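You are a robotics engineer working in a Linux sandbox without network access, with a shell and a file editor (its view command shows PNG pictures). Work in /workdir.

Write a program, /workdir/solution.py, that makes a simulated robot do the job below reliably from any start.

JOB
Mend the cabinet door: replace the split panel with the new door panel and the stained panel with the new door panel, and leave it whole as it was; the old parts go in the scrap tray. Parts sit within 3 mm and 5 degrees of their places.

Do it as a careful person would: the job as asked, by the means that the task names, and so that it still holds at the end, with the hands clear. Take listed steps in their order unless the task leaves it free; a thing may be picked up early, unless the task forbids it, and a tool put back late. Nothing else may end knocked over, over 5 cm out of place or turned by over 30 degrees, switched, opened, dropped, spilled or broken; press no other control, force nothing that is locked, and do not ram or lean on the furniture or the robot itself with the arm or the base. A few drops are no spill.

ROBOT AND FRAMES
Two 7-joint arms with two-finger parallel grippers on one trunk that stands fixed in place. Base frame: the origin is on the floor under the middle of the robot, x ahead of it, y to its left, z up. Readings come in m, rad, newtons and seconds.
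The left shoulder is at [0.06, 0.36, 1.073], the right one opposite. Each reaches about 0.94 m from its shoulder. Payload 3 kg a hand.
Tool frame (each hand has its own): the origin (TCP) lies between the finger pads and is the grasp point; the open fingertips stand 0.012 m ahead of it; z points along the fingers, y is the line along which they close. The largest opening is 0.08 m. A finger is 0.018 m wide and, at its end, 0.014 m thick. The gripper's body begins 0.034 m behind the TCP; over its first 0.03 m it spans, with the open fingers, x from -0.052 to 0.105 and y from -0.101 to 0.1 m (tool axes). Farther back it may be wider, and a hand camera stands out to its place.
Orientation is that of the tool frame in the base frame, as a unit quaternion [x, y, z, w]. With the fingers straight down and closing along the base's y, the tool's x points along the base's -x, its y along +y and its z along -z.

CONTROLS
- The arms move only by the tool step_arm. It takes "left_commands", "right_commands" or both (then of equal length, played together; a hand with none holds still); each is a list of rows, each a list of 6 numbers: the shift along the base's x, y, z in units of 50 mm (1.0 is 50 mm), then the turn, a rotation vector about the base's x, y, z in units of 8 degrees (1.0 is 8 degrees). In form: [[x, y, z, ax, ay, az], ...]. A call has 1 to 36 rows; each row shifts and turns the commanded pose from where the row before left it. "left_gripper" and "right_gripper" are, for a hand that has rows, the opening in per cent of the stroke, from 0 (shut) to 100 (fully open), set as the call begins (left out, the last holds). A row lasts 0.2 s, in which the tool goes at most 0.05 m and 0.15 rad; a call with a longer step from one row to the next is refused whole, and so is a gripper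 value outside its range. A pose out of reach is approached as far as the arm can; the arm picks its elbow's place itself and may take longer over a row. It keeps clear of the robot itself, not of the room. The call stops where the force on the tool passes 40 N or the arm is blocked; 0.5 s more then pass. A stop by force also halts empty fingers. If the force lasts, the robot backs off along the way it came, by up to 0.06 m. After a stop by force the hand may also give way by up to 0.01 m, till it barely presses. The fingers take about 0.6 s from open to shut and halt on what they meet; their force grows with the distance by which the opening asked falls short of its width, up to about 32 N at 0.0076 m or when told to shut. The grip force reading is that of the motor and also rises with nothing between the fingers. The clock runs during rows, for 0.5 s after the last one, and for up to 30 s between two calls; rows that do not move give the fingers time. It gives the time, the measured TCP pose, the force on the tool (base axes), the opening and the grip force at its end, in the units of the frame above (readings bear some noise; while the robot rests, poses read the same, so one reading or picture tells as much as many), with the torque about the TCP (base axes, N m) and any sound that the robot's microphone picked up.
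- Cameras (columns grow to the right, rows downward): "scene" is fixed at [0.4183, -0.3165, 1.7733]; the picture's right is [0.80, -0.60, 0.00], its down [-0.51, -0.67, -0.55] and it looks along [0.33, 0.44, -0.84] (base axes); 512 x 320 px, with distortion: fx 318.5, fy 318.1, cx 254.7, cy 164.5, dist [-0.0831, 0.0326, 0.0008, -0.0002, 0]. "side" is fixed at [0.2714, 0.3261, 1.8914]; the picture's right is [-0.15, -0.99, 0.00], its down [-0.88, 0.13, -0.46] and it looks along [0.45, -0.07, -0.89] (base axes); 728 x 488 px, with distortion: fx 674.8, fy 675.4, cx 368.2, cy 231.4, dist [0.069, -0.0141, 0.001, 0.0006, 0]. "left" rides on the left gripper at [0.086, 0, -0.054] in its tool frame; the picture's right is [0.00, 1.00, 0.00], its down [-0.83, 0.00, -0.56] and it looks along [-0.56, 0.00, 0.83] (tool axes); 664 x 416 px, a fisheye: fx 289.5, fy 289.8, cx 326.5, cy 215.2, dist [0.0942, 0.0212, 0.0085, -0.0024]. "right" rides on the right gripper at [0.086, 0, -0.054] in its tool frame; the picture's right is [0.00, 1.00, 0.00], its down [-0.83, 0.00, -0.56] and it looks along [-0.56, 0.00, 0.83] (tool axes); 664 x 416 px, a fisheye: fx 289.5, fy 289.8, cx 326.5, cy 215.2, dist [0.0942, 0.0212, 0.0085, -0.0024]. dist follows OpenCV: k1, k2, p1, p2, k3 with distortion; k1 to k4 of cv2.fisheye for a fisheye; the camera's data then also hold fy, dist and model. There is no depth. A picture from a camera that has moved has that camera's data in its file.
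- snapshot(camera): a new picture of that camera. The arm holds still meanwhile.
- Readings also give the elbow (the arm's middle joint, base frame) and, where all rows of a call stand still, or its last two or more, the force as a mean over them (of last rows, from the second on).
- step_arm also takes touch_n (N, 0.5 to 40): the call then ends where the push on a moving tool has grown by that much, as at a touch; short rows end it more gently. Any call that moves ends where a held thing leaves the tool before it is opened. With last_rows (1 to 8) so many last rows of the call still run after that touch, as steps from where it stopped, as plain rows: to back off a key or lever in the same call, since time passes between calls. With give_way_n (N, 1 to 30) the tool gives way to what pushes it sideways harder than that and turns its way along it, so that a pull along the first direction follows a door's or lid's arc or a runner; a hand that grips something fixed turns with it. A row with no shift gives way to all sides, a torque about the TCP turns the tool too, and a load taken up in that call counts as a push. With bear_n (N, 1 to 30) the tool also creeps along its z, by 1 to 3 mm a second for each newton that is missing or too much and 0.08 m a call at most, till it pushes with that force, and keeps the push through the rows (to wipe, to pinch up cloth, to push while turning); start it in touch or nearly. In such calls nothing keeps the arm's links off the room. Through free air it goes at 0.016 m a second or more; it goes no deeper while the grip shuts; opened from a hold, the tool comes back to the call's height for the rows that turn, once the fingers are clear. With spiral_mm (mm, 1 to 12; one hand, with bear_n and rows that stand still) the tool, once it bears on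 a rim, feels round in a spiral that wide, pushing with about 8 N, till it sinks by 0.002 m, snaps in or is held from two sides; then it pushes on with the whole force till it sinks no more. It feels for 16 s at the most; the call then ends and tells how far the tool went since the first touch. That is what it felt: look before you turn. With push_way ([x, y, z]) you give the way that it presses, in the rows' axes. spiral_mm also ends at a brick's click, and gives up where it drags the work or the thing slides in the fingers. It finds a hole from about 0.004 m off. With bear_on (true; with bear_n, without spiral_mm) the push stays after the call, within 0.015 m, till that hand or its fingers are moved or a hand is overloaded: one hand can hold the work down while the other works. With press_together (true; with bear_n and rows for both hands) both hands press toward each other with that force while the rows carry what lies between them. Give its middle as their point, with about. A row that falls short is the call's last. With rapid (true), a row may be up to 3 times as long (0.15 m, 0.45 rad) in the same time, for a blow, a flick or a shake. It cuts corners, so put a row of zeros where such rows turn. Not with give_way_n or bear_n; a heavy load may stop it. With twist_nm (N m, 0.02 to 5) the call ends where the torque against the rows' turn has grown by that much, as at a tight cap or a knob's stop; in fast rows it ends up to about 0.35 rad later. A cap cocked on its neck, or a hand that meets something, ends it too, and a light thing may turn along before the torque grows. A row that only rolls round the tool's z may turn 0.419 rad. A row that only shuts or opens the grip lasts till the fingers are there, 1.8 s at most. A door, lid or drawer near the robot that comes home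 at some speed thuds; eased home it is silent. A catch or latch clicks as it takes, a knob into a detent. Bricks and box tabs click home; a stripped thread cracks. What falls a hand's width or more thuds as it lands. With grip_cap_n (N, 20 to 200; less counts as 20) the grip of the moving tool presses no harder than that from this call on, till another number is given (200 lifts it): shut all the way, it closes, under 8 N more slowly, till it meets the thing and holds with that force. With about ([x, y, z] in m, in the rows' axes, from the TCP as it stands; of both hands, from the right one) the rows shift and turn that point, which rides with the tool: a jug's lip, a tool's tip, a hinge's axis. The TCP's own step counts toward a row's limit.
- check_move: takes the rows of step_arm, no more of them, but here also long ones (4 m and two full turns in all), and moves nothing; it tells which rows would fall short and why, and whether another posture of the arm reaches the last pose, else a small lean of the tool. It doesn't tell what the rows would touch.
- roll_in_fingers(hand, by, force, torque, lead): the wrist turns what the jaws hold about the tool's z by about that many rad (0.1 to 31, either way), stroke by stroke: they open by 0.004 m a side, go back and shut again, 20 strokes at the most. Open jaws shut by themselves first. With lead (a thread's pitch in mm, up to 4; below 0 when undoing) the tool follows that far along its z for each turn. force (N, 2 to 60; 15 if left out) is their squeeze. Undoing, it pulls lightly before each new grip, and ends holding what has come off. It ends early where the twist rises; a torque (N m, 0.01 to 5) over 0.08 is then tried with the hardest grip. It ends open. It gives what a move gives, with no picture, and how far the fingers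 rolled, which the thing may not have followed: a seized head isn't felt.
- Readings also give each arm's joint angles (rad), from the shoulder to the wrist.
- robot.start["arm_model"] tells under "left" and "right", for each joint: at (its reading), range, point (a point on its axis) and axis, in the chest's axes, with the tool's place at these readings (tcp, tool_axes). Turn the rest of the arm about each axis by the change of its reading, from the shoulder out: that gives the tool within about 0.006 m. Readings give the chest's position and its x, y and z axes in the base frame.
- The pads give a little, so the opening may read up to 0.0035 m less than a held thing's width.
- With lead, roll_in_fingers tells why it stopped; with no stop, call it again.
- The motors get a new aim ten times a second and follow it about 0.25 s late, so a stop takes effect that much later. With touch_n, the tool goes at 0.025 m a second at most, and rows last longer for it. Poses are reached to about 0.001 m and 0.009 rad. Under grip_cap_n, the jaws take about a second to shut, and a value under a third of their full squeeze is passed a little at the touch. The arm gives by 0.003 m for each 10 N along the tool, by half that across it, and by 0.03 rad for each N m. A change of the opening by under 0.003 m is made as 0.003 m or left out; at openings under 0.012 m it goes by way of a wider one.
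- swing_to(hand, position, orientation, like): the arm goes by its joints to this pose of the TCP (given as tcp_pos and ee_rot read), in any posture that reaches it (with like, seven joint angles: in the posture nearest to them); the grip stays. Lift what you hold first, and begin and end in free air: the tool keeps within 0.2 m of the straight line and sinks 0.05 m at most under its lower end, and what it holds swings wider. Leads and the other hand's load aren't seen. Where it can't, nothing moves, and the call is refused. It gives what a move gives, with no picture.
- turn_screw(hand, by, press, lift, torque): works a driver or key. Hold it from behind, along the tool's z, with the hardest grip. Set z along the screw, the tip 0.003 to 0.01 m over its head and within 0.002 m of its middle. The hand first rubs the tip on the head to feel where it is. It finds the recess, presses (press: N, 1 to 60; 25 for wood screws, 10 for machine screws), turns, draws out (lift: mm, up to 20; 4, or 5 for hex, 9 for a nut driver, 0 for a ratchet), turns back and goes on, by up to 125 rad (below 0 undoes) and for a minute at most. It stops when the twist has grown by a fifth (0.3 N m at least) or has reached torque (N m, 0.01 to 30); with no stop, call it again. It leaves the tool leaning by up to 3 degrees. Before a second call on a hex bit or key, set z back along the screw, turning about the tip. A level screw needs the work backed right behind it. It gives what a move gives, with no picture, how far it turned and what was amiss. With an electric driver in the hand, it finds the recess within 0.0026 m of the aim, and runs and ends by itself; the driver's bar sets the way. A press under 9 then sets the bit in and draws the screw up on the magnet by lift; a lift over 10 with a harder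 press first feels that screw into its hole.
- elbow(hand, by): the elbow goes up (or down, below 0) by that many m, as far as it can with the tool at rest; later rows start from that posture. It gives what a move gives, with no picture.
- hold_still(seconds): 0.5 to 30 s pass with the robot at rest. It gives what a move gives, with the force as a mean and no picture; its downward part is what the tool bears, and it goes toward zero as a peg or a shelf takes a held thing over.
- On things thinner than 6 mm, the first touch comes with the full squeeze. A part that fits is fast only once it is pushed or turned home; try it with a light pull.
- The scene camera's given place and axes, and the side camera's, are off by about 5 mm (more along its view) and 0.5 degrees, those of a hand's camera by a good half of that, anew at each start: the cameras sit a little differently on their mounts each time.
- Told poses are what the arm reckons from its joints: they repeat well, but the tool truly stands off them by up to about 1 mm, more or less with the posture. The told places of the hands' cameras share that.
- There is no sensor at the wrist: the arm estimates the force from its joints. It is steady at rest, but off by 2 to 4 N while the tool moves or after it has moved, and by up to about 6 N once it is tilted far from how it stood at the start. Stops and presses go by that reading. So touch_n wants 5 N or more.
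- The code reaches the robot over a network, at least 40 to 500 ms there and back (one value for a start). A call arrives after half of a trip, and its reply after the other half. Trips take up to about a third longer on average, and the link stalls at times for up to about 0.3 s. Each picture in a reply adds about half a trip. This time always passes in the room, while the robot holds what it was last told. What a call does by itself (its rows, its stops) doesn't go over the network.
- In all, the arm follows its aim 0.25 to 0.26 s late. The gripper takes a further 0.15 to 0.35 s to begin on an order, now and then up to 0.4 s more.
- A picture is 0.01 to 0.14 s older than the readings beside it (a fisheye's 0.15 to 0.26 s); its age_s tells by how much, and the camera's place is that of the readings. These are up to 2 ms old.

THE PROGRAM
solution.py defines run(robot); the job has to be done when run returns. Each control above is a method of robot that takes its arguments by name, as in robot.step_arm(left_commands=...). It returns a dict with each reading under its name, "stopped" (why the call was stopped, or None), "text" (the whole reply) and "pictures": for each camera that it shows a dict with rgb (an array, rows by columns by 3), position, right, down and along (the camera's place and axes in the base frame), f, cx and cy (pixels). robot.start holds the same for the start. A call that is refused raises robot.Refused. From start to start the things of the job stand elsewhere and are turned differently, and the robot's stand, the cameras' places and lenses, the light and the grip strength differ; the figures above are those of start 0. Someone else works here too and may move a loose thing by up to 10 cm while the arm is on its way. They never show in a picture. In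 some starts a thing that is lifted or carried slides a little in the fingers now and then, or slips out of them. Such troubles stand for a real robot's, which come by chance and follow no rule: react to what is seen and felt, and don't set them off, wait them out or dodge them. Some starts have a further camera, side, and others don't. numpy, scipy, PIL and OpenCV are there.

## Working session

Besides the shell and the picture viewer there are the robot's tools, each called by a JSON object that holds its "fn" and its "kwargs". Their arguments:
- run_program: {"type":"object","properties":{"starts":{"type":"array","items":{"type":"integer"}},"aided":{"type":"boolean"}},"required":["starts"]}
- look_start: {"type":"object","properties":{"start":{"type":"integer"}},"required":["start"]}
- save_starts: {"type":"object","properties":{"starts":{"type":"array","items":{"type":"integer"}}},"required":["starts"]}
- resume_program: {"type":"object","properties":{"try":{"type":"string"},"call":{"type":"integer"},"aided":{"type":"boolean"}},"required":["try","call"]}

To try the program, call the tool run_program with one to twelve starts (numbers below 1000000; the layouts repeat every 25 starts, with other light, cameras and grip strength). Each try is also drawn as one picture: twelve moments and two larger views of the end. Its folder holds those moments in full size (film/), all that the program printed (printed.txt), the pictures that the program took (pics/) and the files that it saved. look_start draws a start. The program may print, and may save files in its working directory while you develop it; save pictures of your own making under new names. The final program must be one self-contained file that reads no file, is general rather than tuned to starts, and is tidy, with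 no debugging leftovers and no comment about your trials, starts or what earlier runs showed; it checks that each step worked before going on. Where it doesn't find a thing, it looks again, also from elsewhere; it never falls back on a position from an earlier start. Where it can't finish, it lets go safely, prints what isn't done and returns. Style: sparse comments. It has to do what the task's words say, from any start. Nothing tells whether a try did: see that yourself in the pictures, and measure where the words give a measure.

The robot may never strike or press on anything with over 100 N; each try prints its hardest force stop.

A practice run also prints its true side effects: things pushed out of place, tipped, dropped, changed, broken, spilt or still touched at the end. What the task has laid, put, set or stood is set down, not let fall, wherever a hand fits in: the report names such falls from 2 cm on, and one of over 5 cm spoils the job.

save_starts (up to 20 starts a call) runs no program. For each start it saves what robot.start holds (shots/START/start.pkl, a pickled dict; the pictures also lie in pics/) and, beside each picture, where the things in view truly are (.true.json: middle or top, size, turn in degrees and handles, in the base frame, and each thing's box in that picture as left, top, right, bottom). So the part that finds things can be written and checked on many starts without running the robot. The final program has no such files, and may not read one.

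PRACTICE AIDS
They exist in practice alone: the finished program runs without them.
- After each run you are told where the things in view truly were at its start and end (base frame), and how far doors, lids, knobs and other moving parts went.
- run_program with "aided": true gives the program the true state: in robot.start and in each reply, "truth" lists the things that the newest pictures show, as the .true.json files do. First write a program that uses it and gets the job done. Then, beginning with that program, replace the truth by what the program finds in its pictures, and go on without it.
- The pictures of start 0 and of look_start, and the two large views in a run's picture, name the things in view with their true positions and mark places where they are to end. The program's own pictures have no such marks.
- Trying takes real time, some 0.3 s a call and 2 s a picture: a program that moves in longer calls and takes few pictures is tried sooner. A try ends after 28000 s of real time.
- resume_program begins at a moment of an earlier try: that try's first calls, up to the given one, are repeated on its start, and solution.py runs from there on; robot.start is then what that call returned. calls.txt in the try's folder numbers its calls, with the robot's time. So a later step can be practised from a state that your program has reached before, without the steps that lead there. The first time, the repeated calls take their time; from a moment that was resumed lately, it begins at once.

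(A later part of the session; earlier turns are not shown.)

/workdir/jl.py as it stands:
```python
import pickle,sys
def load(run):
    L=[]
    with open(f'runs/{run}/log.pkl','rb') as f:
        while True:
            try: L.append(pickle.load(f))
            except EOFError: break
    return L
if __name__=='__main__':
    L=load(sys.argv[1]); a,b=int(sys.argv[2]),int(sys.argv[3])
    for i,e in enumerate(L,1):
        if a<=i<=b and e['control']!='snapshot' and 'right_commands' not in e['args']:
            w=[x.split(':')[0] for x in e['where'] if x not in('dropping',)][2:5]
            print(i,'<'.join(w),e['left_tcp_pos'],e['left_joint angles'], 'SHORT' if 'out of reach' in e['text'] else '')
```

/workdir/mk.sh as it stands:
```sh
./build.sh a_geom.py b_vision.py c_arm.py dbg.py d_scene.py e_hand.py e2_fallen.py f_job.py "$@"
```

```bash
cd /workdir && cat src/e2_fallen.py; cat /tmp/t16b.py; cat brief.sh
```

```text
# ---------------------------------------------------------------- parts that have fallen flat

def leaning(y, z, degrees):
    return shift(0, y, z) @ turn("x", degrees) @ DOWN


# Tool poses over a lying panel. One finger holds a long edge down while the other prises the opposite edge up;
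# then the hand rights itself, and the panel comes to stand between the fingers.
HINGE = shift(0, -0.043, -0.006)
PRISE = [HINGE @ turn("x", angle) @ inv(HINGE) @ leaning(0.006, 0.015, -3.3) for angle in np.linspace(0, 40, 8)]
RIGHT = [leaning(*step) for step in ((-0.025, 0.056, 39), (-0.03, 0.063, 35), (-0.033, 0.067, 25), (-0.035, 0.069, 12),
                                     (-0.036, 0.069, -2), (-0.034, 0.059, -6))]
SCOOPED = RIGHT[-1] @ shift(z=0.016) @ turn("x", 90) @ turn("y", 90)
PRESSES = [turn("z", yaw) @ shift(near, 0, height) @ turn("y", tilt) @ DOWN
           for tilt, near, height in ((0, 0, 0.0105), (20, 0.008, 0.013), (32, 0.018, 0.0137)) for yaw in range(0, 360, 20)]


class Retriever(Handler):
    """Getting hold of parts that have fallen flat."""

    def thickness(self, part):
        return 0.012 if part.solids is PANEL else 0.021

    def stance(self, part):
        """The opening of the fingers as they press on a part."""
        return 0.04 if part.solids is PANEL else 0.012

    def inland(self, pose):
        """How far a pose lies from the bench's edges."""
        return np.linalg.norm((self.brink - pose[:3, 3])[:, :2], axis=1).min(initial=1)

    def footprint(self, pose):
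        """Axes on the bench under a lying part, with x along the part's z."""
        pose = pose @ turn("z", 180 * (pose[2, 0] > 0)) @ turn("y", -90)
        return raised(level(pose), self.bench[2, 3] - pose[2, 3])

    def flattened(self, part, pose):
        return self.footprint(pose) @ shift(z=self.thickness(part) / 2) @ turn("y", 90)

    def free(self, arm, part, tool, gap, margin):
        """Whether a hand can work at a pose close to the bench."""
        if not (arm.reaches(tool, 0.712 - margin) and arm.reaches(raised(tool, 0.05), 0.712 - margin)):
            return False
        body = arm.body(tool, gap)
        return room(body, self.without(part)) > margin and room_among(body, self.clutter) > margin

    def scoops(self, arm, panel, pose, margin):
        """The ways to scoop a lying panel up: the tool poses, and the panel's pose at their end."""
        for offset, edge, spin in product((0, 0.022, -0.022), turns((0, 180)), turns((0, 180))):
            axes = self.footprint(pose) @ edge
            path = [axes @ shift(offset) @ T @ spin for T in PRISE + RIGHT]
            if self.inland(axes @ HINGE) > 0.035 and all(self.free(arm, panel, path[k], gap, margin)
                                                         for k, gap in ((7, 0.06), (0, 0.08), (10, 0.02), (13, 0.02))):
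                yield path, axes @ SCOOPED

    def takeable(self, arm, part, pose, margin):
        if part.solids is PANEL:
            return any(self.scoops(arm, part, pose, margin))
        return any(self.free(arm, part, self.flattened(part, pose) @ turn("z", 180) @ grip, width + SPARE, margin)
                   and self.facings(part, RAIL_SEAT, grip, width) for grip, width in EDGE_GRIPS)

    def pressing(self, part, pose, press):
        """The tool pose with the fingertips on the middle of a lying part."""
        return raised(self.footprint(pose), pose[2, 3] - self.bench[2, 3] + self.thickness(part) / 2) @ press

    def way_out(self, part, arms):
        """An arm, and the shortest way over the bench to where the part lies flat and that arm can take it."""
        start, flat = part.pose, self.lies_flat(part)
        step, twists = (0.015, (-1, 0, 1)) if part.solids is PANEL else (0.01, (0,))
        queue, ways = [(2 * k, (k, 0, 0, 0), None, -1) for k in range(len(arms))], {None: []}
        while queue:
            cost, node, parent, least = heappop(queue)
            if node in ways:
                continue
            arm, (k, x, y, twist) = arms[node[0]], node
            pose = shift(*start[:3, 3] + [step * x, step * y, 0]) @ turn("z", 15 * twist) @ shift(*-start[:3, 3]) @ start
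            gap = min(self.room_for(part, pose), room_among([Thing(part.solids, pose)], self.clutter))
            if gap < least or self.inland(pose) < min(self.inland(start), 0.025 if part.solids is RAIL else 0.035):
                continue
            ways[node] = ways[parent] + [pose]
            if not any(self.free(arm, part, self.pressing(part, pose, press), self.stance(part), 0.004) for press in PRESSES):
                continue
            if parent and (self.takeable(arm, part, pose, 0.007) if flat else self.room_for(part, self.flattened(part, pose)) > 0.006):
                return arm, ways[node]
            for dx, dy, turned in product((-1, 0, 1), (-1, 0, 1), twists):
                if abs(twist + turned) < 7:
                    heappush(queue, (cost + np.linalg.norm((dx, dy, turned)), (k, x + dx, y + dy, twist + turned), node,
                                     min(0.004, gap - 0.0005)))
        raise Trouble("a fallen part is out of reach")

    def lies_flat(self, part):
        return abs(part.pose[2, 0]) > 0.99 and part.pose[2, 3] < self.bench[2, 3] + self.thickness(part) / 2 + 0.005

    def drag(self, part, arm, way):
        """Press on a lying part and slide it as far along its way as one hold allows."""
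        def stretch(press):
            return list(takewhile(lambda tool: self.free(arm, part, tool, self.stance(part), 0.004),
                                  (self.pressing(part, pose, press) for pose in way)))

        press = max(PRESSES, key=lambda press: len(stretch(press)))
        path = stretch(press)
        note('locate drag', arm.name, len(way), len(path), mm(inv(DOWN) @ press), mm(self.footprint(way[0])), mm(self.footprint(way[len(path) - 1])))
        self.work_with(arm)
        self.approach(part, lambda: (raised(self.pressing(part, part.pose, press), 0.05), self.stance(part)))
        first = self.pressing(part, part.pose, press)
        if apart(first, path[0])[0] > 0.015:
            return
        arm.travel(raised(first, 0.015), pace=0.01)
        arm.move(raised(first, -0.006), pace=0.002, touch_n=7)
        before, under = self.flattened(part, part.pose), inv(arm.pose)
        arm.move(*[raised(tool, arm.aim[2, 3] - tool[2, 3]) for tool in path[1:]], pace=0.006, wait=1, bear_n=10, push_way=[0, 0, -1])
        after, arm.aim = self.flattened(part, arm.pose @ under @ before), arm.pose
        arm.travel(raised(arm.aim, 0.05), pace=0.01)
        view = self.look()
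        lagging = [blend(after, before, lag) for lag in (0, 0.15, 0.3, 0.6)]
        guesses = lagging + [shift(*after[:3, 3] - T[:3, 3]) @ T for T in lagging[1:]]
        if best_fit(part, guesses, lambda: self.match(part, [view], (8, 8, 2, 3, 3, 8)), 0.75) < 0.58:
            self.hunt(part)

    def scoop(self, panel, arm):
        """Raise a lying panel on to a long edge, and take it by the other one."""
        def plan():
            for margin in 0.006, 0.003, 0.001:
                for found in self.scoops(arm, panel, panel.pose, margin):
                    return found
            raise Miss("there is no room to scoop a panel up")

        self.work_with(arm)
        self.approach(panel, lambda: (raised(plan()[0][0], 0.05), 0.08))
        path, standing = plan()
        note('locate scoop', arm.name, mm(path[0]))
        arm.travel(raised(path[0], 0.02), pace=0.01, grip_cap_n=20)
        if (arm.move(path[0], pace=0.002, wait=1) and arm.move(opening=0, wait=6)
                and arm.move(*path[1:len(PRISE)], pace=0.002) and arm.gap > 0.02):
            arm.move(*path[len(PRISE):-1], pace=0.0015, wait=1)
        if 0.003 < arm.gap < 0.02:
            arm.grip(0.022)
            arm.move(path[-1], pace=0.003)
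            arm.move(opening=0, wait=5, grip_cap_n=200)
            if self.take(panel, inv(standing) @ path[-1], 0.012):
                self.shove(raised(panel.pose, 0.03), pace=0.006)
                return
        arm.move(opening=0.08, wait=4, grip_cap_n=200)
        arm.travel(raised(arm.aim, 0.05), pace=0.01)
        raise Miss("a lying panel did not come up")

    def hooks(self, panel):
        """The ways to tip a leaning panel up on its foot with one finger: the tool poses, and the grip that ends them."""
        for under, twist, yaw, offset in product((6.5, 4.5), turns([0], "x", (0, 90)), (0, 180), (0, 0.015, -0.015)):
            top = (abs(twist[:3, :3]) @ PANEL_HALF)[2]
            twin = max((twist @ T for T in turns((0, 180), "x", (0, 180))), key=lambda T: (panel.pose @ T)[2, [0, 2]].sum())
            foot, grip = panel.pose @ twin @ shift(z=-top), turn("z", yaw) @ shift(0, offset, top - 0.025) @ ALONG
            rise = np.degrees(np.arctan2(foot[2, 0], foot[2, 2])) - 27
            last = foot @ turn("y", rise) @ shift(z=top) @ grip
            ledge = carry(last, [0, 0.02 * np.sign(-grip[0, 1]), PAD_Z[0]])
            path = [shift(*carry(foot @ turn("y", angle), [-0.003, grip[1, 3], 2 * top - 0.007]) - ledge) @ last
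                    for angle in np.linspace(-under, rise, 5)]
            if 5 < rise < 52 and abs(foot[2, 1]) < 0.3 and self.suits(path[0], 0.04, stretch=0.7) and self.suits(last, 0.04, [panel]):
                yield path + [path[-1] @ shift(z=0.0135), last], twin @ grip

    def hook(self, panel):
        def plan():
            for found in self.hooks(panel):
                return found
            raise Miss("there is no room to tip a panel up")

        arm = self.arm
        self.approach(panel, lambda: (plan()[0][0] @ shift(z=-0.06), 0.04))
        path, grip = plan()
        note('locate hook', mm(path[0]))
        arm.travel(path[0] @ shift(z=-0.035), pace=0.01)
        if arm.move(*path[:-1], pace=0.003, touch_n=10):
            arm.move(path[-1], pace=0.005, opening=0, wait=4)
            if self.take(panel, grip, 0.012):
                self.shove(raised(panel.pose, 0.03), pace=0.006)
                return
        arm.grip(0.04)
        arm.travel(arm.aim @ shift(z=-0.06), pace=0.01)
        raise Miss("a leaning panel did not come up")

    def crosswise(self):
        """Whether the held panel is held by a long edge."""
        return abs(self.held.local[2, 1]) > 0.8

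    def swings(self, panel, seat):
        """Tool poses that stand a panel on its long edge near the bench's front, and then go round to its short edge."""
        spots = [self.bench @ shift(BENCH_EDGE + 0.075, y) @ turn("z", yaw) for y in np.arange(0.44, -0.3, -0.03) for yaw in (0, 180)]
        for spot, (grip, width), twin in product(spots, PANEL_GRIPS, turns((0, 180), "x", (0, 180))):
            held = inv(panel.local @ twin)
            pose = spot @ shift(z=PANEL_HALF[1]) @ turn("z", 90) @ turn("x", -90 * np.sign(held[1, 2]))
            first, last = pose @ held, pose @ grip
            corner = shift(*last[:3, 3] - first[:3, 3]) @ first
            if (held[0, 1] * grip[0, 1] > 0 and last[2, 3] - pose[2, 3] > 0.019 and grip[2, 3] > 0.031 and last[0, 2] > 0.7 and last[2, 2] < 0.01
                    and self.room_for(panel, pose) > 0.02 and self.facings(panel, seat, grip, width, 0.003)
                    and all(self.suits(T, 0.022, stretch=0.7, margin=0.004) for T in (first, blend(corner, last, 0.5), last))):
                yield first, corner, last, grip

    def turn_upright(self, panel, seat):
        for first, corner, last, grip in self.swings(panel, seat):
            note('locate swing', mm(first), mm(last), mm(grip @ inv(ALONG)))
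            self.go(raised(first, 0.02))
            self.arm.move(raised(first, -0.008), pace=0.002, touch_n=6)
            self.check_grip()
            self.arm.grip(0.02)
            self.arm.move(corner, pace=0.005)
            self.arm.travel(last)
            self.arm.grip(0)
            panel.local, self.held_gap = inv(grip), self.arm.gap
            self.shove(raised(panel.pose, 0.04), pace=0.006)
            return
        raise Trouble("there is no free place to turn a panel round")

    def find_groove(self, rail):
        """Tell a lying rail's lower edge by the notches beside its tenons."""
        vote = 0
        for end in SIDES:
            hovers = [self.footprint(rail.pose) @ shift(0, end * 0.13, z) @ T @ DOWN for z in (0.08, 0.14, 0.22) for T in turns((0, 180))]
            for tool in [T for T in hovers if self.suits(T, 0.08, margin=0.01)][:1]:
                self.go(tool, 0.08)
                view = self.look()
                self.match(rail, [view])
                red = 2 * view.map("red")[1::3, 1::3] - 1
                for sign, twin in zip(SIDES, turns([0], "x", (0, 180))):
                    shown = view.backdrop(self.without(rail) + [Thing(RAIL, rail.pose @ twin)])[1] == "red"
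                    vote += sign * np.sum(red * shown[:red.shape[0], :red.shape[1]])
                note('locate groove', round(vote, 1))
        rail.pose = rail.pose @ turn("x", 180 * (vote < 0))

    def retrieve(self, part, seat):
        """Scoop a fallen panel up, or bring a fallen rail to where it can be gripped."""
        arms = [self.cell.left] + [self.cell.right] * (part in self.panels)
        for _ in range(8):
            if self.lies_flat(part):
                part.pose = self.flattened(part, part.pose)
            if part.solids is RAIL and abs(part.pose[2, 2]) < 0.7:
                self.find_groove(part)
            elif part.solids is RAIL:
                part.pose = part.pose @ turn("x", 180 * (part.pose[2, 2] < 0))
            if part.solids is PANEL and any(self.hooks(part)):
                return self.hook(part)
            if self.choose(part, seat):
                return
            for arm in arms:
                if part.solids is PANEL and self.lies_flat(part) and self.takeable(arm, part, part.pose, 0.003):
                    return self.scoop(part, arm)
            if part in self.panels and self.rail.base is not self.frame:
                raise Trouble("a fallen panel has to wait till the rail is off the bench")
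            self.drag(part, *self.way_out(part, arms))

    def pick(self, part, seat=None):
        self.find(part)
        if part.base is None and part.solids is not PEG:
            self.retrieve(part, seat)
        super().pick(part, seat)
        if part in self.spares and self.crosswise():
            self.turn_upright(part, seat)
import sys,time; sys.path.insert(0,'/workdir')
from off import *
G=None
def gs(g): m=mm(g@inv(ALONG)); R=(g@inv(ALONG))[:3,:3]; return 'd%.0f y%.0f t%.0f %s'%(54.5-m[2],m[1],np.degrees(np.arcsin(R[1,2])),'F' if R[0,0]<0 else '')
for s in range(25):
    G,J=job(s,G); globals().update({k:v for k,v in G.items() if not k.startswith('__')})
    out=[]; t0=time.time()
    if s==0: print(mm(J.choose(J.rail)[0]), mm(J.choose(J.pegs[0])[0]), J.clear_height(J.rail,J.rail.pose))
    J.rail.base=None; J.rail.pose=J.bench@shift(-.123,0,.021)
    for g,y in zip(J.pegs,(.12,-.12)): g.base=None; g.pose=J.bench@shift(-.08,y,.0074)
    for i,q in zip((0,1),sorted(J.spares,key=lambda p:p.pose[0,3])):
        p=J.panels[i]; grip,w=J.choose(p)
        if s==0: out.append(gs(grip))
        p.base,p.local,J.held=J.arm,inv(grip),p
        try:
            path,foot=J.scrap_plan(); out.append('tray%s'%mm(inv(J.tray.pose)@foot)[[0,1,5]].round().astype(int)+' low %.0f'%(1000*(path[-2][2,3]-foot[2,3])))
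            p.base=J.tray; p.pose=foot
        except Trouble as t: out.append('FAIL'); p.base=J.tray; p.pose=J.tray.pose
        J.held=None
        try:
            g,w=J.choose(q,PANEL_SEATS[i]); out.append(gs(g)+' %.3f %.0f f%s'%(*J.arm.posture(q.pose@g),[int(T[0,0]) for T in J.facings(q,PANEL_SEATS[i],g,w)])); q.base=J.frame; q.local=PANEL_SEATS[i]
        except Trouble as t: out.append('FAIL')
    if s==0: print(mm(J.choose(J.rail,RAIL_SEAT)[0])); J.rail.pose=J.door@RAIL_SEAT; print(mm(J.choose(J.pegs[0])[0]))
    print(s,' | '.join(out),'%.1fs'%(time.time()-t0))
#!/bin/bash
# compact lines per run
for r in "$@"; do echo "== $r $(cat runs/$r/printed.txt | head -3 | cut -c1-120 | tr '\n' ' ')"; awk '/^#/{n=$1; if($0~/passed its limit|held thing/) print "  ",n,"FORCE/LOST",$3; next} /^(MISS|DROP)/{print "  ",n,$0} /^snap/{s=s substr($2,1,1)} /^peg out/{s=s " " $4 " "} /^feed/{f=f " " $3} /^gauge/{if(!g||$2<g)g=$2} /^match (set|tray)/{if(!ms||$3<ms)ms=$3; next} /^match/{if(!m||$3<m)m=$3} /^seated/{if(!se||$2<se)se=$2} /^locate (brown|red|pale)/{print "  ",n,$0} END{print "   pegs",s,"| short",f,"| min gauge",g,"match",m,"set",ms,"seated",se}' runs/$r/log.txt | sed 's/  */ /g' | cut -c1-200; done
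```

```bash
cd /workdir && cp -r src bak/v4b && timeout 550 python3 /tmp/t16b.py 2>&1 | tail -30
```

```text
[  0.    0.   -4.5 127.3 127.3  -0. ] [-12.5   0.    3.    0.  180.    0. ] 0.06500000000000002
[  0.    0.   -4.5 127.3 127.3  -0. ]
[-12.5   0.    6.1   0.  180.    0. ]
0 d27 y-20 t0 F | tray[  18    0 -127] low 43 | d27 y-20 t0 F 0.599 51 f[1] | d27 y0 t0  | tray[ 26 -47   0] low 39 | d27 y0 t0  0.659 -127 f[1, -1] 0.9s
1 tray[  18   47 -127] low 43 | d27 y-20 t0 F 0.613 55 f[1] | tray[ 26 -24   0] low 39 | d27 y0 t0  0.674 -124 f[1, -1] 0.8s
2 tray[  18    0 -127] low 43 | d27 y-20 t0 F 0.565 58 f[1] | tray[ 26 -47   0] low 39 | d27 y0 t0  0.627 -121 f[1, -1] 0.8s
3 tray[  18   47 -127] low 43 | d18 y0 t-12  0.580 -85 f[1] | tray[ 26 -24   0] low 39 | d27 y0 t0  0.638 -89 f[1, -1] 1.3s
4 tray[  18    0 -127] low 43 | d27 y-20 t0 F 0.497 45 f[1] | tray[26 24  0] low 39 | d27 y0 t0  0.554 -132 f[1, -1] 0.7s
5 tray[  18    0 -127] low 43 | d27 y-20 t0 F 0.522 85 f[1] | tray[26 47  0] low 39 | d27 y0 t0  0.583 -96 f[1, -1] 0.6s
6 tray[  18   47 -127] low 43 | d18 y0 t-12  0.545 -77 f[1] | tray[ 26 -24   0] low 39 | d27 y0 t0  0.596 -82 f[1, -1] 1.2s
7 tray[  18   47 -127] low 43 | d27 y-20 t0 F 0.551 88 f[1] | tray[ 26 -24   0] low 39 | d27 y0 t0  0.612 -94 f[1, -1] 0.8s
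8 tray[  18    0 -127] low 43 | d27 y-20 t0 F 0.660 55 f[1] | tray[26 47  0] low 39 | d23 y-20 t-12  0.688 -119 f[1, -1] 0.8s
9 tray[  18   24 -127] low 43 | d27 y-20 t0 F 0.509 104 f[1] | tray[26 47  0] low 39 | d27 y0 t0  0.563 -79 f[1, -1] 0.5s
10 tray[  18   47 -127] low 43 | d27 y-20 t0 F 0.567 55 f[1] | tray[ 26 -24   0] low 39 | d27 y0 t0  0.628 -123 f[1, -1] 0.8s
11 tray[  18   47 -127] low 43 | d27 y-20 t0 F 0.582 53 f[1] | tray[ 26 -24   0] low 39 | d27 y0 t0  0.642 -126 f[1, -1] 0.8s
12 tray[  18   47 -127] low 43 | d27 y-20 t0 F 0.591 49 f[1] | tray[ 26 -24   0] low 39 | d27 y0 t0  0.650 -129 f[1, -1] 0.8s
13 tray[  18   47 -127] low 43 | d27 y-20 t0 F 0.541 75 f[1] | tray[ 26 -24   0] low 39 | d27 y0 t0  0.604 -106 f[1, -1] 0.8s
14 tray[  18   47 -127] low 43 | d27 y-20 t0 F 0.580 42 f[1] | tray[ 26 -24   0] low 39 | d27 y0 t0  0.635 -135 f[1, -1] 0.8s
15 tray[  18   47 -127] low 43 | d18 y0 t-12  0.579 -93 f[1] | tray[ 18 -24   0] low 39 | d27 y0 t0  0.642 -96 f[1, -1] 1.0s
16 tray[  18   47 -127] low 43 | d27 y-20 t0 F 0.499 67 f[1] | tray[26  0  0] low 39 | d27 y0 t0  0.562 -113 f[1, -1] 0.7s
17 tray[  18    0 -127] low 43 | d27 y-20 t0 F 0.564 32 f[1] | tray[ 26 -47   0] low 39 | d27 y0 t0  0.614 -144 f[1, -1] 0.8s
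18 tray[  18   47 -127] low 43 | d27 y-20 t0 F 0.646 82 f[1] | tray[ 26 -24   0] low 39 | d27 y-12 t0  0.706 -98 f[1, -1] 0.9s
19 tray[  18   47 -127] low 43 | d27 y-20 t0 F 0.588 46 f[1] | tray[ 26 -24   0] low 39 | d27 y0 t0  0.646 -132 f[1, -1] 0.9s
20 tray[  18   47 -127] low 43 | d27 y-20 t0 F 0.634 103 f[1] | tray[ 26 -24   0] low 39 | d27 y0 t0  0.689 -80 f[1, -1] 0.9s
21 tray[  18    0 -127] low 43 | d27 y-20 t0 F 0.505 71 f[1] | tray[26 47  0] low 39 | d27 y0 t0  0.568 -109 f[1, -1] 0.8s
22 tray[  18   47 -127] low 43 | d27 y-20 t0 F 0.658 56 f[1] | tray[18 24  0] low 39 | d23 y-20 t-12  0.688 -118 f[1, -1] 0.5s
23 tray[  18    0 -127] low 43 | d27 y-20 t0 F 0.590 91 f[1] | tray[ 26 -47   0] low 39 | d27 y0 t0  0.649 -91 f[1, -1] 0.8s
24 tray[  18   47 -127] low 43 | d27 y-20 t0 F 0.651 58 f[1] | tray[ 26 -24   0] low 39 | d23 y-12 t-12  0.687 -117 f[1, -1] 0.9s
```

```bash
cd /workdir && ./mk.sh && grep -c DROP solution.py
```

```text
0
```

{"fn": "run_program", "kwargs": {"starts": [60,61,62,63]}}

```text
start 60: the program ran to its end; ended at 472 s after 215 calls; force stops 0; side effects: none; picture: runs/055_start60/film.png
truly, at the start (base frame, m): door rail middle [0.71, 0.24, 0.911], turned -90.0 degrees; door panel middle [0.705, 0.525, 0.802], turned -112.0 degrees; door panel middle [0.761, 0.502, 0.802], turned -112.0 degrees; door panel middle [0.71, 0.139, 0.841], turned -90.0 degrees; walnut peg middle [0.7, 0.399, 0.911], turned -90.0 degrees; walnut peg middle [0.7, 0.081, 0.911], turned -90.0 degrees; split panel middle [0.71, 0.341, 0.841], turned -90.0 degrees; stained panel middle [0.71, 0.24, 0.841], turned -90.0 degrees; scrap tray inside top [0.711, -0.131, 0.746], turned -93.0 degrees
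truly, at the end (base frame, m): door rail middle [0.709, 0.239, 0.911], turned -90.0 degrees; door panel middle [0.71, 0.34, 0.841], turned -90.0 degrees; door panel middle [0.71, 0.239, 0.841], turned -90.0 degrees; door panel middle [0.71, 0.138, 0.841], turned -90.0 degrees; walnut peg middle [0.7, 0.398, 0.911], turned -90.0 degrees; walnut peg middle [0.7, 0.08, 0.911], turned -90.0 degrees; split panel middle [0.73, -0.083, 0.752], turned 83.0 degrees; stained panel middle [0.739, -0.163, 0.754], turned -93.0 degrees; scrap tray inside top [0.711, -0.131, 0.746], turned -93.0 degrees; panelled door frame middle [0.71, 0.239, 0.842], turned -90.0 degrees; panel stand middle [0.734, 0.513, 0.764], turned -113.0 degrees

start 61: the program ran to its end; ended at 550 s after 213 calls; force stops 0; side effects: none; picture: runs/055_start61/film.png
truly, at the start (base frame, m): door rail middle [0.71, 0.29, 0.911], turned -90.0 degrees; door panel middle [0.697, 0.601, 0.802], turned -108.0 degrees; door panel middle [0.754, 0.582, 0.802], turned -108.0 degrees; door panel middle [0.71, 0.189, 0.841], turned -90.0 degrees; walnut peg middle [0.7, 0.449, 0.911], turned -90.0 degrees; walnut peg middle [0.7, 0.131, 0.911], turned -90.0 degrees; split panel middle [0.71, 0.391, 0.841], turned -90.0 degrees; stained panel middle [0.71, 0.29, 0.841], turned -90.0 degrees; scrap tray inside top [0.699, -0.091, 0.746], turned -113.0 degrees
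truly, at the end (base frame, m): door rail middle [0.709, 0.289, 0.911], turned -90.0 degrees; door panel middle [0.71, 0.39, 0.841], turned -90.0 degrees; door panel middle [0.709, 0.289, 0.841], turned -90.0 degrees; door panel middle [0.709, 0.188, 0.841], turned -90.0 degrees; walnut peg middle [0.7, 0.448, 0.911], turned -90.0 degrees; walnut peg middle [0.7, 0.13, 0.911], turned -89.0 degrees; split panel middle [0.742, -0.058, 0.752], turned 64.0 degrees; stained panel middle [0.714, -0.128, 0.755], turned -115.0 degrees; scrap tray inside top [0.699, -0.091, 0.746], turned -113.0 degrees; panelled door frame middle [0.71, 0.289, 0.842], turned -90.0 degrees; panel stand middle [0.726, 0.592, 0.764], turned -108.0 degrees

start 62: the program ran to its end; ended at 492 s after 224 calls; force stops 0; side effects: none; picture: runs/055_start62/film.png
truly, at the start (base frame, m): door rail middle [0.71, 0.29, 0.911], turned -90.0 degrees; door panel middle [0.71, 0.595, 0.802], turned -112.0 degrees; door panel middle [0.766, 0.573, 0.802], turned -112.0 degrees; door panel middle [0.71, 0.189, 0.841], turned -90.0 degrees; walnut peg middle [0.7, 0.449, 0.911], turned -90.0 degrees; walnut peg middle [0.7, 0.131, 0.911], turned -90.0 degrees; split panel middle [0.71, 0.391, 0.841], turned -90.0 degrees; stained panel middle [0.71, 0.29, 0.841], turned -90.0 degrees; scrap tray inside top [0.739, -0.066, 0.746], turned -80.0 degrees
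truly, at the end (base frame, m): door rail middle [0.588, 0.292, 0.75], turned 90.0 degrees; door panel middle [0.71, 0.39, 0.841], turned -90.0 degrees; door panel middle [0.711, 0.288, 0.841], turned -90.0 degrees; door panel middle [0.71, 0.188, 0.841], turned -90.0 degrees; walnut peg middle [0.614, 0.516, 0.747], turned -90.0 degrees; walnut peg middle [0.613, 0.062, 0.747], turned -90.0 degrees; split panel middle [0.756, -0.015, 0.752], turned 95.0 degrees; stained panel middle [0.775, -0.107, 0.752], turned -80.0 degrees; scrap tray inside top [0.739, -0.066, 0.746], turned -80.0 degrees; panelled door frame middle [0.71, 0.289, 0.842], turned -90.0 degrees; panel stand middle [0.738, 0.584, 0.764], turned -112.0 degrees
Stopped because the arm did not get where it was sent. Not done: put the first peg back, put the second peg back, check the door, put the rail back.

start 63: the program ran to its end; ended at 453 s after 212 calls; force stops 0; side effects: none; picture: runs/055_start63/film.png
truly, at the start (base frame, m): door rail middle [0.71, 0.29, 0.911], turned -90.0 degrees; door panel middle [0.658, 0.568, 0.802], turned -88.0 degrees; door panel middle [0.718, 0.571, 0.802], turned -88.0 degrees; door panel middle [0.71, 0.189, 0.841], turned -90.0 degrees; walnut peg middle [0.7, 0.449, 0.911], turned -90.0 degrees; walnut peg middle [0.7, 0.131, 0.911], turned -90.0 degrees; split panel middle [0.71, 0.391, 0.841], turned -90.0 degrees; stained panel middle [0.71, 0.29, 0.841], turned -90.0 degrees; scrap tray inside top [0.666, -0.094, 0.746], turned -91.0 degrees
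truly, at the end (base frame, m): door rail middle [0.71, 0.29, 0.911], turned -90.0 degrees; door panel middle [0.71, 0.391, 0.841], turned -90.0 degrees; door panel middle [0.709, 0.291, 0.841], turned -90.0 degrees; door panel middle [0.71, 0.189, 0.841], turned -90.0 degrees; walnut peg middle [0.7, 0.449, 0.911], turned -90.0 degrees; walnut peg middle [0.7, 0.131, 0.911], turned -90.0 degrees; split panel middle [0.689, -0.047, 0.752], turned 86.0 degrees; stained panel middle [0.694, -0.125, 0.754], turned -92.0 degrees; scrap tray inside top [0.666, -0.094, 0.746], turned -91.0 degrees; panelled door frame middle [0.71, 0.29, 0.842], turned -90.0 degrees; panel stand middle [0.688, 0.57, 0.764], turned -88.0 degrees
```

```bash
cd /workdir && ./brief.sh 055_start60 055_start61 055_start62 055_start63; cat lg.sh; grep -n "MISS" runs/055_start62/log.txt | head -3
```

```text
== 055_start60 
 pegs 0.2 0.2 F -5.4 T 0.3 F -1.4 T 0.6 | short 0.4 1.0 -0.2 1.6 0.2 | min gauge 0.67 match 0.78 set 0.77 seated 0.73
== 055_start61 
 pegs 0.0 0.3 F -4.7 T 0.0 F -1.5 T 0.8 | short 0.1 0.3 0.5 1.1 0.3 | min gauge 0.63 match 0.79 set 0.79 seated 0.76
== 055_start62 Stopped because the arm did not get where it was sent. Not done: put the first peg back, put the second peg back, check  
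 #158 FORCE/LOST travel:620<go:779<bring:1121
 #159 MISS fit_rail a part slipped out of the fingers
 #164 locate red 3 0.96 [618.9 291.1 749.3 -0.4 91.8 0.7]
 #191 MISS fit_rail the arm did not get where it was sent
 #195 MISS fit_rail the arm did not get where it was sent
 #199 MISS fit_rail the arm did not get where it was sent
 #203 MISS fit_rail the arm did not get where it was sent
 #207 MISS fit_rail the arm did not get where it was sent
 #211 MISS fit_rail the arm did not get where it was sent
 #215 MISS fit_rail the arm did not get where it was sent
 #215 MISS waits the arm did not get where it was sent
 pegs 0.1 -0.0 | short -0.1 1.9 0.6 1.9 | min gauge 0.74 match 0.81 set 0.86 seated 0.74
== 055_start63 
 pegs 0.3 0.1 F -4.3 T 0.2 T -0.5 F 0.5 | short 0.2 1.9 -0.0 1.6 0.1 | min gauge 0.71 match 0.82 set 0.81 seated 0.71
#!/bin/bash
# lg.sh RUN [from [to]] : log without plain travels
awk -v a=${2:-0} -v b=${3:-99999} '/^#/{n=substr($1,2)+0} n>=a&&n<=b' runs/$1/log.txt | sed 's/ hardest press of base, trunk or arm so far: [0-9]* N//; s/stopped in row [0-9]* ([a-z]* hand): the force on the tool changed.*/TOUCH/; s/; the commanded.*//; s/:[0-9]*//g; s/<persist//' | awk '!/^#/ || !/travel<go|travel<inspect/ || /stopped|leant|heard/' | sed 's/  */ /g' | cut -c1-170
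174:MISS fit_rail a part slipped out of the fingers
206:MISS fit_rail the arm did not get where it was sent
211:MISS fit_rail the arm did not get where it was sent
```

View /workdir/runs/055_start62/film.png

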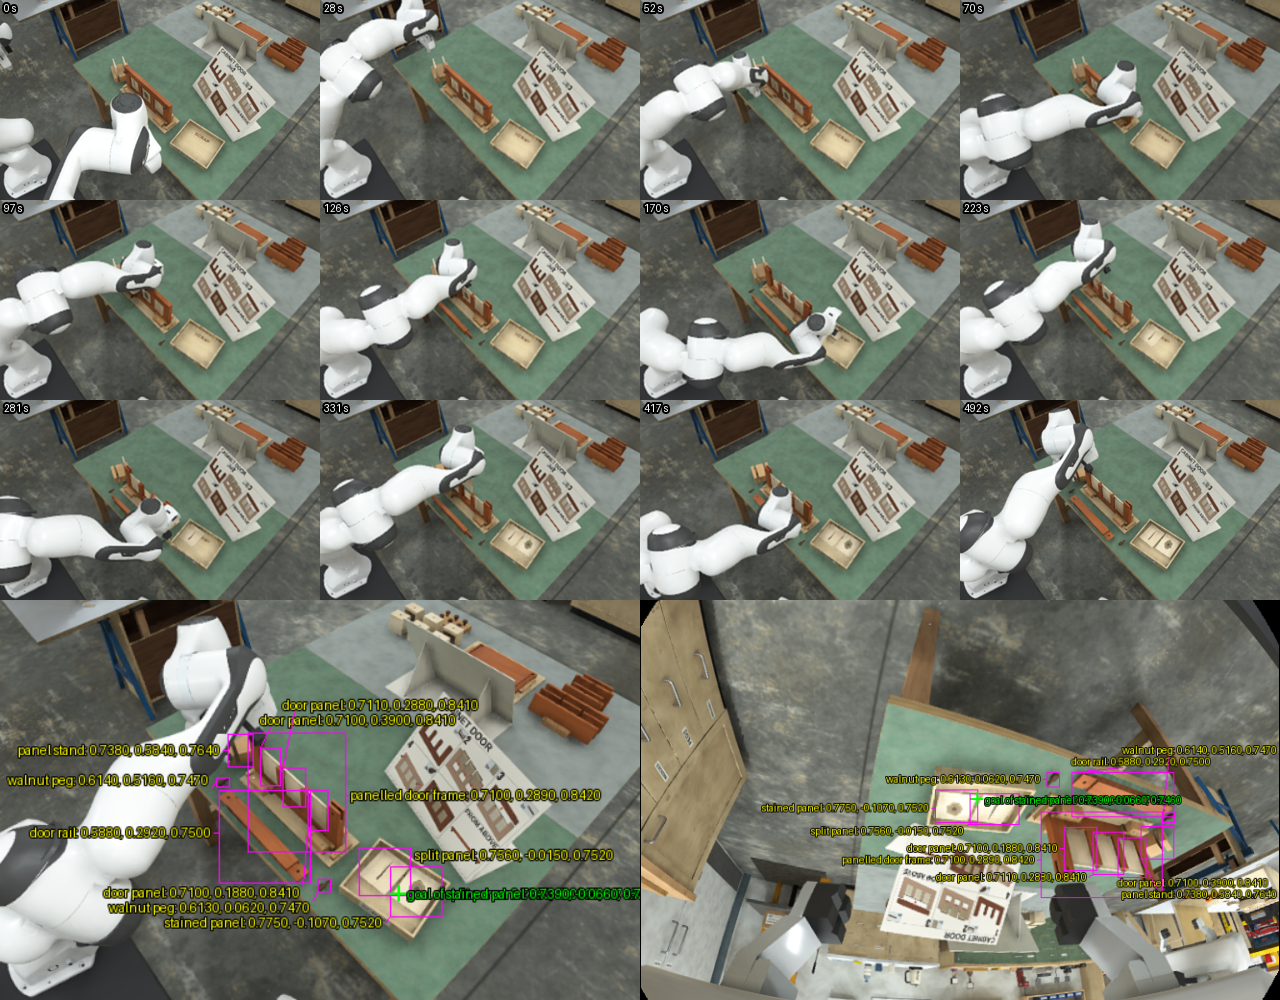

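```bash
cd /workdir && awk '/^#/{n=substr($1,2)+0} n>=154&&n<=200' runs/055_start62/log.txt | sed 's/ hardest press of base, trunk or arm so far: [0-9]* N//; s/  */ /g' | cut -c1-230; python3 jl.py 055_start62 184 200
```

```text
#154 363s travel:620<grasp:1093<pick:1109 l [0.587, 0.2903, 0.7955] F [1.8, -0.6, -0.2] g 0.0431
#155 365s grasp:1094<pick:1109<pick:1448 l [0.5879, 0.2908, 0.7554] F [0.3, -0.2, -0.1] g 0.0431
#156 367s grip:645<grasp:1095<pick:1109 l [0.5874, 0.2907, 0.7557] F [0.4, -0.4, -0.3] g 0.021
#157 369s shove:1115<pick:1110<pick:1448 l [0.5868, 0.291, 0.7753] F [0.8, 0.2, -3.0] g 0.021
#158 370s travel:620<go:779<bring:1121 l [0.5863, 0.2919, 0.8728] F [-0.3, 0.1, -0.8] g 0.0 stopped in row 4 (left hand): the held thing left the tool; the commanded pose is now the measured one
#159 371s back_off:634<go:781<bring:1121 l [0.5861, 0.2916, 0.9021] F [0.7, -1.0, -0.8] g 0.0
MISS fit_rail a part slipped out of the fingers
#160 375s travel:620<go:779<hunt:916 l [0.6103, 0.2917, 1.0395] F [0.1, -0.6, 0.0] g 0.0801
#162 379s travel:620<go:779<hunt:916 l [0.6304, 0.1918, 1.0396] F [0.1, -1.0, -0.3] g 0.0801
#164 385s travel:620<go:779<hunt:916 l [0.6604, 0.3411, 1.0396] F [0.2, -1.2, -0.3] g 0.0801
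locate red 3 0.96 [618.9 291.1 749.3 -0.4 91.8 0.7]
#166 395s travel:620<go:779<find_groove:1413 l [0.6179, 0.4215, 0.8194] F [-0.8, -0.3, 0.3] g 0.0801
locate groove 29.0
#168 398s travel:620<go:779<find_groove:1413 l [0.6208, 0.1612, 0.8191] F [0.9, 0.4, -1.4] g 0.0801
locate groove 58.2
locate drag left 4 4 [ -0. 0. -10.5 0. 0. 0. ] [618.8 292. 739.1 0. 0. 0.7] [588.8 292. 739.1 0. 0. 0.7]
#170 401s travel:620<go:779<approach:945 l [0.6188, 0.292, 0.8219] F [-0.4, -0.9, -1.1] g 0.0118
match red 0.92 0.5 0.1
#172 403s travel:620<drag:1302<retrieve:1442 l [0.6193, 0.2922, 0.7861] F [-0.2, -0.2, -0.3] g 0.0118
#173 406s drag:1303<retrieve:1442<pick:1447 l [0.6189, 0.2922, 0.7732] F [-0.1, -0.7, -0.1] g 0.0118 stopped in row 10 (left hand): the force on the tool changed by as much as was asked; the commanded pose now l
#174 408s drag:1305<retrieve:1442<pick:1447 l [0.5905, 0.2925, 0.7732] F [5.1, 0.7, 10.1] g 0.0118
#175 410s travel:620<drag:1307<retrieve:1442 l [0.5887, 0.292, 0.8187] F [0.1, -1.4, -0.9] g 0.0118
#176 411s travel:620<drag:1307<retrieve:1442 l [0.5902, 0.2923, 0.8232] F [0.8, -1.1, 0.2] g 0.0118
#178 414s travel:620<go:779<find_groove:1413 l [0.6058, 0.4211, 0.8193] F [1.2, -1.5, -0.2] g 0.0801
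locate groove 28.0
#180 417s travel:620<go:779<find_groove:1413 l [0.5816, 0.1623, 0.8187] F [0.6, -1.0, -0.8] g 0.0801
locate groove 54.2
#182 423s travel:620<go:779<approach:945 l [0.5925, 0.2761, 0.8189] F [1.4, 0.0, -0.2] g 0.063
match red 0.92 0.7 0.0
grip [ 5.5 -0. 0. -119.3 -15.7 -119.3] 0.041
#184 426s travel:620<grasp:1093<pick:1109 l [0.5933, 0.2825, 0.7946] F [1.5, -1.8, 0.1] g 0.063
#185 428s grasp:1094<pick:1109<pick:1448 l [0.5939, 0.2926, 0.7565] F [0.8, -1.1, 0.1] g 0.063
#186 430s grip:645<grasp:1095<pick:1109 l [0.594, 0.2923, 0.7567] F [0.9, -1.3, 0.1] g 0.042
#187 432s shove:1115<pick:1110<pick:1448 l [0.5942, 0.2926, 0.7773] F [1.0, -0.4, -2.6] g 0.042
#188 438s travel:620<go:779<bring:1121 l [0.7047, 0.2895, 1.0007] F [5.2, 1.7, -3.3] g 0.042
#189 439s travel:620<go:779<bring:1121 l [0.7052, 0.289, 1.0] F [5.2, 1.6, -3.4] g 0.042
#190 440s travel:620<go:779<bring:1121 l [0.7052, 0.2888, 1.0001] F [5.3, 1.2, -3.5] g 0.042
#191 441s back_off:634<go:781<bring:1121 l [0.7051, 0.2885, 1.0304] F [4.5, 2.6, -3.6] g 0.042
MISS fit_rail the arm did not get where it was sent
#192 442s travel:620<go:779<bring:1121 l [0.7056, 0.2882, 1.0181] F [4.4, 2.3, -3.4] g 0.042
#193 443s travel:620<go:779<bring:1121 l [0.7051, 0.2875, 1.0167] F [4.5, 2.7, -1.8] g 0.042
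#194 444s travel:620<go:779<bring:1121 l [0.7052, 0.2877, 1.0147] F [4.4, 2.4, -2.3] g 0.042
#195 446s back_off:634<go:781<bring:1121 l [0.7053, 0.2879, 1.0441] F [4.2, 1.3, -3.0] g 0.042
MISS fit_rail the arm did not get where it was sent
#196 447s travel:620<go:779<bring:1121 l [0.7048, 0.2872, 1.0297] F [5.2, 2.7, -1.4] g 0.042
#197 448s travel:620<go:779<bring:1121 l [0.7057, 0.2866, 1.0273] F [5.3, 2.0, -2.5] g 0.042
#198 448s travel:620<go:779<bring:1121 l [0.7058, 0.2867, 1.0254] F [5.8, 1.7, -3.4] g 0.042
#199 450s back_off:634<go:781<bring:1121 l [0.7054, 0.2874, 1.0558] F [4.2, 1.3, -3.3] g 0.042
MISS fit_rail the arm did not get where it was sent
#200 451s travel:620<go:779<bring:1121 l [0.7055, 0.2872, 1.0354] F [5.2, 1.9, -2.8] g 0.042
184 grasp<pick<pick [0.5933, 0.2825, 0.7946] [-1.873, -0.92, 2.135, 2.161, 0.859, 0.681, -1.96] 
185 pick<pick<fit_rail [0.5939, 0.2926, 0.7565] [-1.95, -0.981, 2.224, 2.133, 0.918, 0.616, -1.991] 
186 grasp<pick<pick [0.594, 0.2923, 0.7567] [-1.95, -0.979, 2.222, 2.133, 0.918, 0.618, -1.991] 
187 pick<pick<fit_rail [0.5942, 0.2926, 0.7773] [-1.916, -0.946, 2.176, 2.154, 0.887, 0.644, -1.983] 
188 go<bring<line_up [0.7047, 0.2895, 1.0007] [-1.583, -1.723, 1.679, 2.033, 2.85, 0.243, -2.724] SHORT
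189 go<bring<line_up [0.7052, 0.289, 1.0] [-1.587, -1.723, 1.681, 2.026, 2.854, 0.234, -2.719] SHORT
190 go<bring<line_up [0.7052, 0.2888, 1.0001] [-1.587, -1.723, 1.681, 2.026, 2.854, 0.234, -2.719] SHORT
191 go<bring<line_up [0.7051, 0.2885, 1.0304] [-1.585, -1.665, 1.644, 2.046, 2.773, 0.246, -2.707] 
192 go<bring<line_up [0.7056, 0.2882, 1.0181] [-1.587, -1.721, 1.653, 2.03, 2.861, 0.232, -2.723] SHORT
193 go<bring<line_up [0.7051, 0.2875, 1.0167] [-1.587, -1.719, 1.656, 2.023, 2.855, 0.216, -2.719] SHORT
194 go<bring<line_up [0.7052, 0.2877, 1.0147] [-1.587, -1.723, 1.658, 2.023, 2.859, 0.216, -2.717] SHORT
195 go<bring<line_up [0.7053, 0.2879, 1.0441] [-1.587, -1.667, 1.623, 2.037, 2.782, 0.229, -2.707] 
196 go<bring<line_up [0.7048, 0.2872, 1.0297] [-1.583, -1.737, 1.635, 2.03, 2.841, 0.22, -2.688] SHORT
197 go<bring<line_up [0.7057, 0.2866, 1.0273] [-1.585, -1.742, 1.637, 2.025, 2.843, 0.216, -2.686] SHORT
198 go<bring<line_up [0.7058, 0.2867, 1.0254] [-1.585, -1.744, 1.641, 2.023, 2.85, 0.215, -2.69] SHORT
199 go<bring<line_up [0.7054, 0.2874, 1.0558] [-1.59, -1.655, 1.609, 2.032, 2.773, 0.215, -2.702] 
200 go<bring<line_up [0.7055, 0.2872, 1.0354] [-1.588, -1.726, 1.627, 2.023, 2.861, 0.211, -2.709] SHORT
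```

```bash
cd /workdir && ./lg.sh 045_start37 | grep -n -i "grip\|locate" | head; cat jl.py; cat exp.py; ls ex | tail -20
```

```text
2:#2 381s grip<body l [0.6132, 0.2981, 0.7805] F [7.0, 0.2, 22.6] g 0.0677
4:locate red 3 0.91 [598.4 296.6 759.8 0.2 -86.2 5.9]
5:locate groove 31.4
6:locate groove 53.4
7:locate drag left 5 5 [ -0. 0. -10.5 -0. 0. -40. ] [ 598.9 297.3 739.8 -0. -0. -176.3] [ 578.9 257.3 739.8 -0. -0. -176.3]
14:locate red 3 0.93 [572.1 252.4 754.7 9.2 -99.1 12.7]
15:locate groove 29.8
16:locate groove 45.4
19:grip [ 5.5 -0. 0. -119.3 -15.7 -119.3] 0.041
22:#44 495s grip<grasp<pick l [0.5676, 0.2716, 0.763] F [1.5, -1.7, 3.0] g 0.0418
import pickle,sys
def load(run):
    L=[]
    with open(f'runs/{run}/log.pkl','rb') as f:
        while True:
            try: L.append(pickle.load(f))
            except EOFError: break
    return L
if __name__=='__main__':
    L=load(sys.argv[1]); a,b=int(sys.argv[2]),int(sys.argv[3])
    for i,e in enumerate(L,1):
        if a<=i<=b and e['control']!='snapshot' and 'right_commands' not in e['args']:
            w=[x.split(':')[0] for x in e['where'] if x not in('dropping',)][2:5]
            print(i,'<'.join(w),e['left_tcp_pos'],e['left_joint angles'], 'SHORT' if 'out of reach' in e['text'] else '')
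"exp.py RUN CALL file : solution.py = the library + the belief at that call + the experiment's body(job)"
import sys,subprocess; from off import *
run,call,f=sys.argv[1],int(sys.argv[2]),sys.argv[3]
S=state(run,call); subprocess.run('./mk.sh',shell=True)
open('solution.py','a').write('\nSTATE = %r\n'%S+'''
def run(robot):
    J = Job(robot)
    A=[J.frame,J.rail,*J.pegs,*J.panels,J.tray,J.stand,*J.spares]
    get=lambda i: None if i is None else J.arm if i=='arm' else A[i]
    for t,(l,b) in zip(A,STATE['things']): t.local,t.base=np.array(l),get(b)
    J.door=np.array(STATE['door']); J.held=get(STATE['held']); J.things=[J.things[1]]+[t for t,k in zip(A,STATE['known']) if k]; J.held_gap=STATE['gap']
    for a,m in zip((J.arm,J.eye),STATE['mounts']): a.mount.pose=np.array(m)
    body(J)
'''+open(f).read())
flat11.py
flat12.py
flat13.py
flat2.py
flat3.py
flat4.py
flat5.py
flat6.py
flat7.py
flat8.py
flat9.py
lay.py
low1.py
peg1.py
peg2.py
rec1.py
rec2.py
rec3.py
unt.py
unt2.py
```

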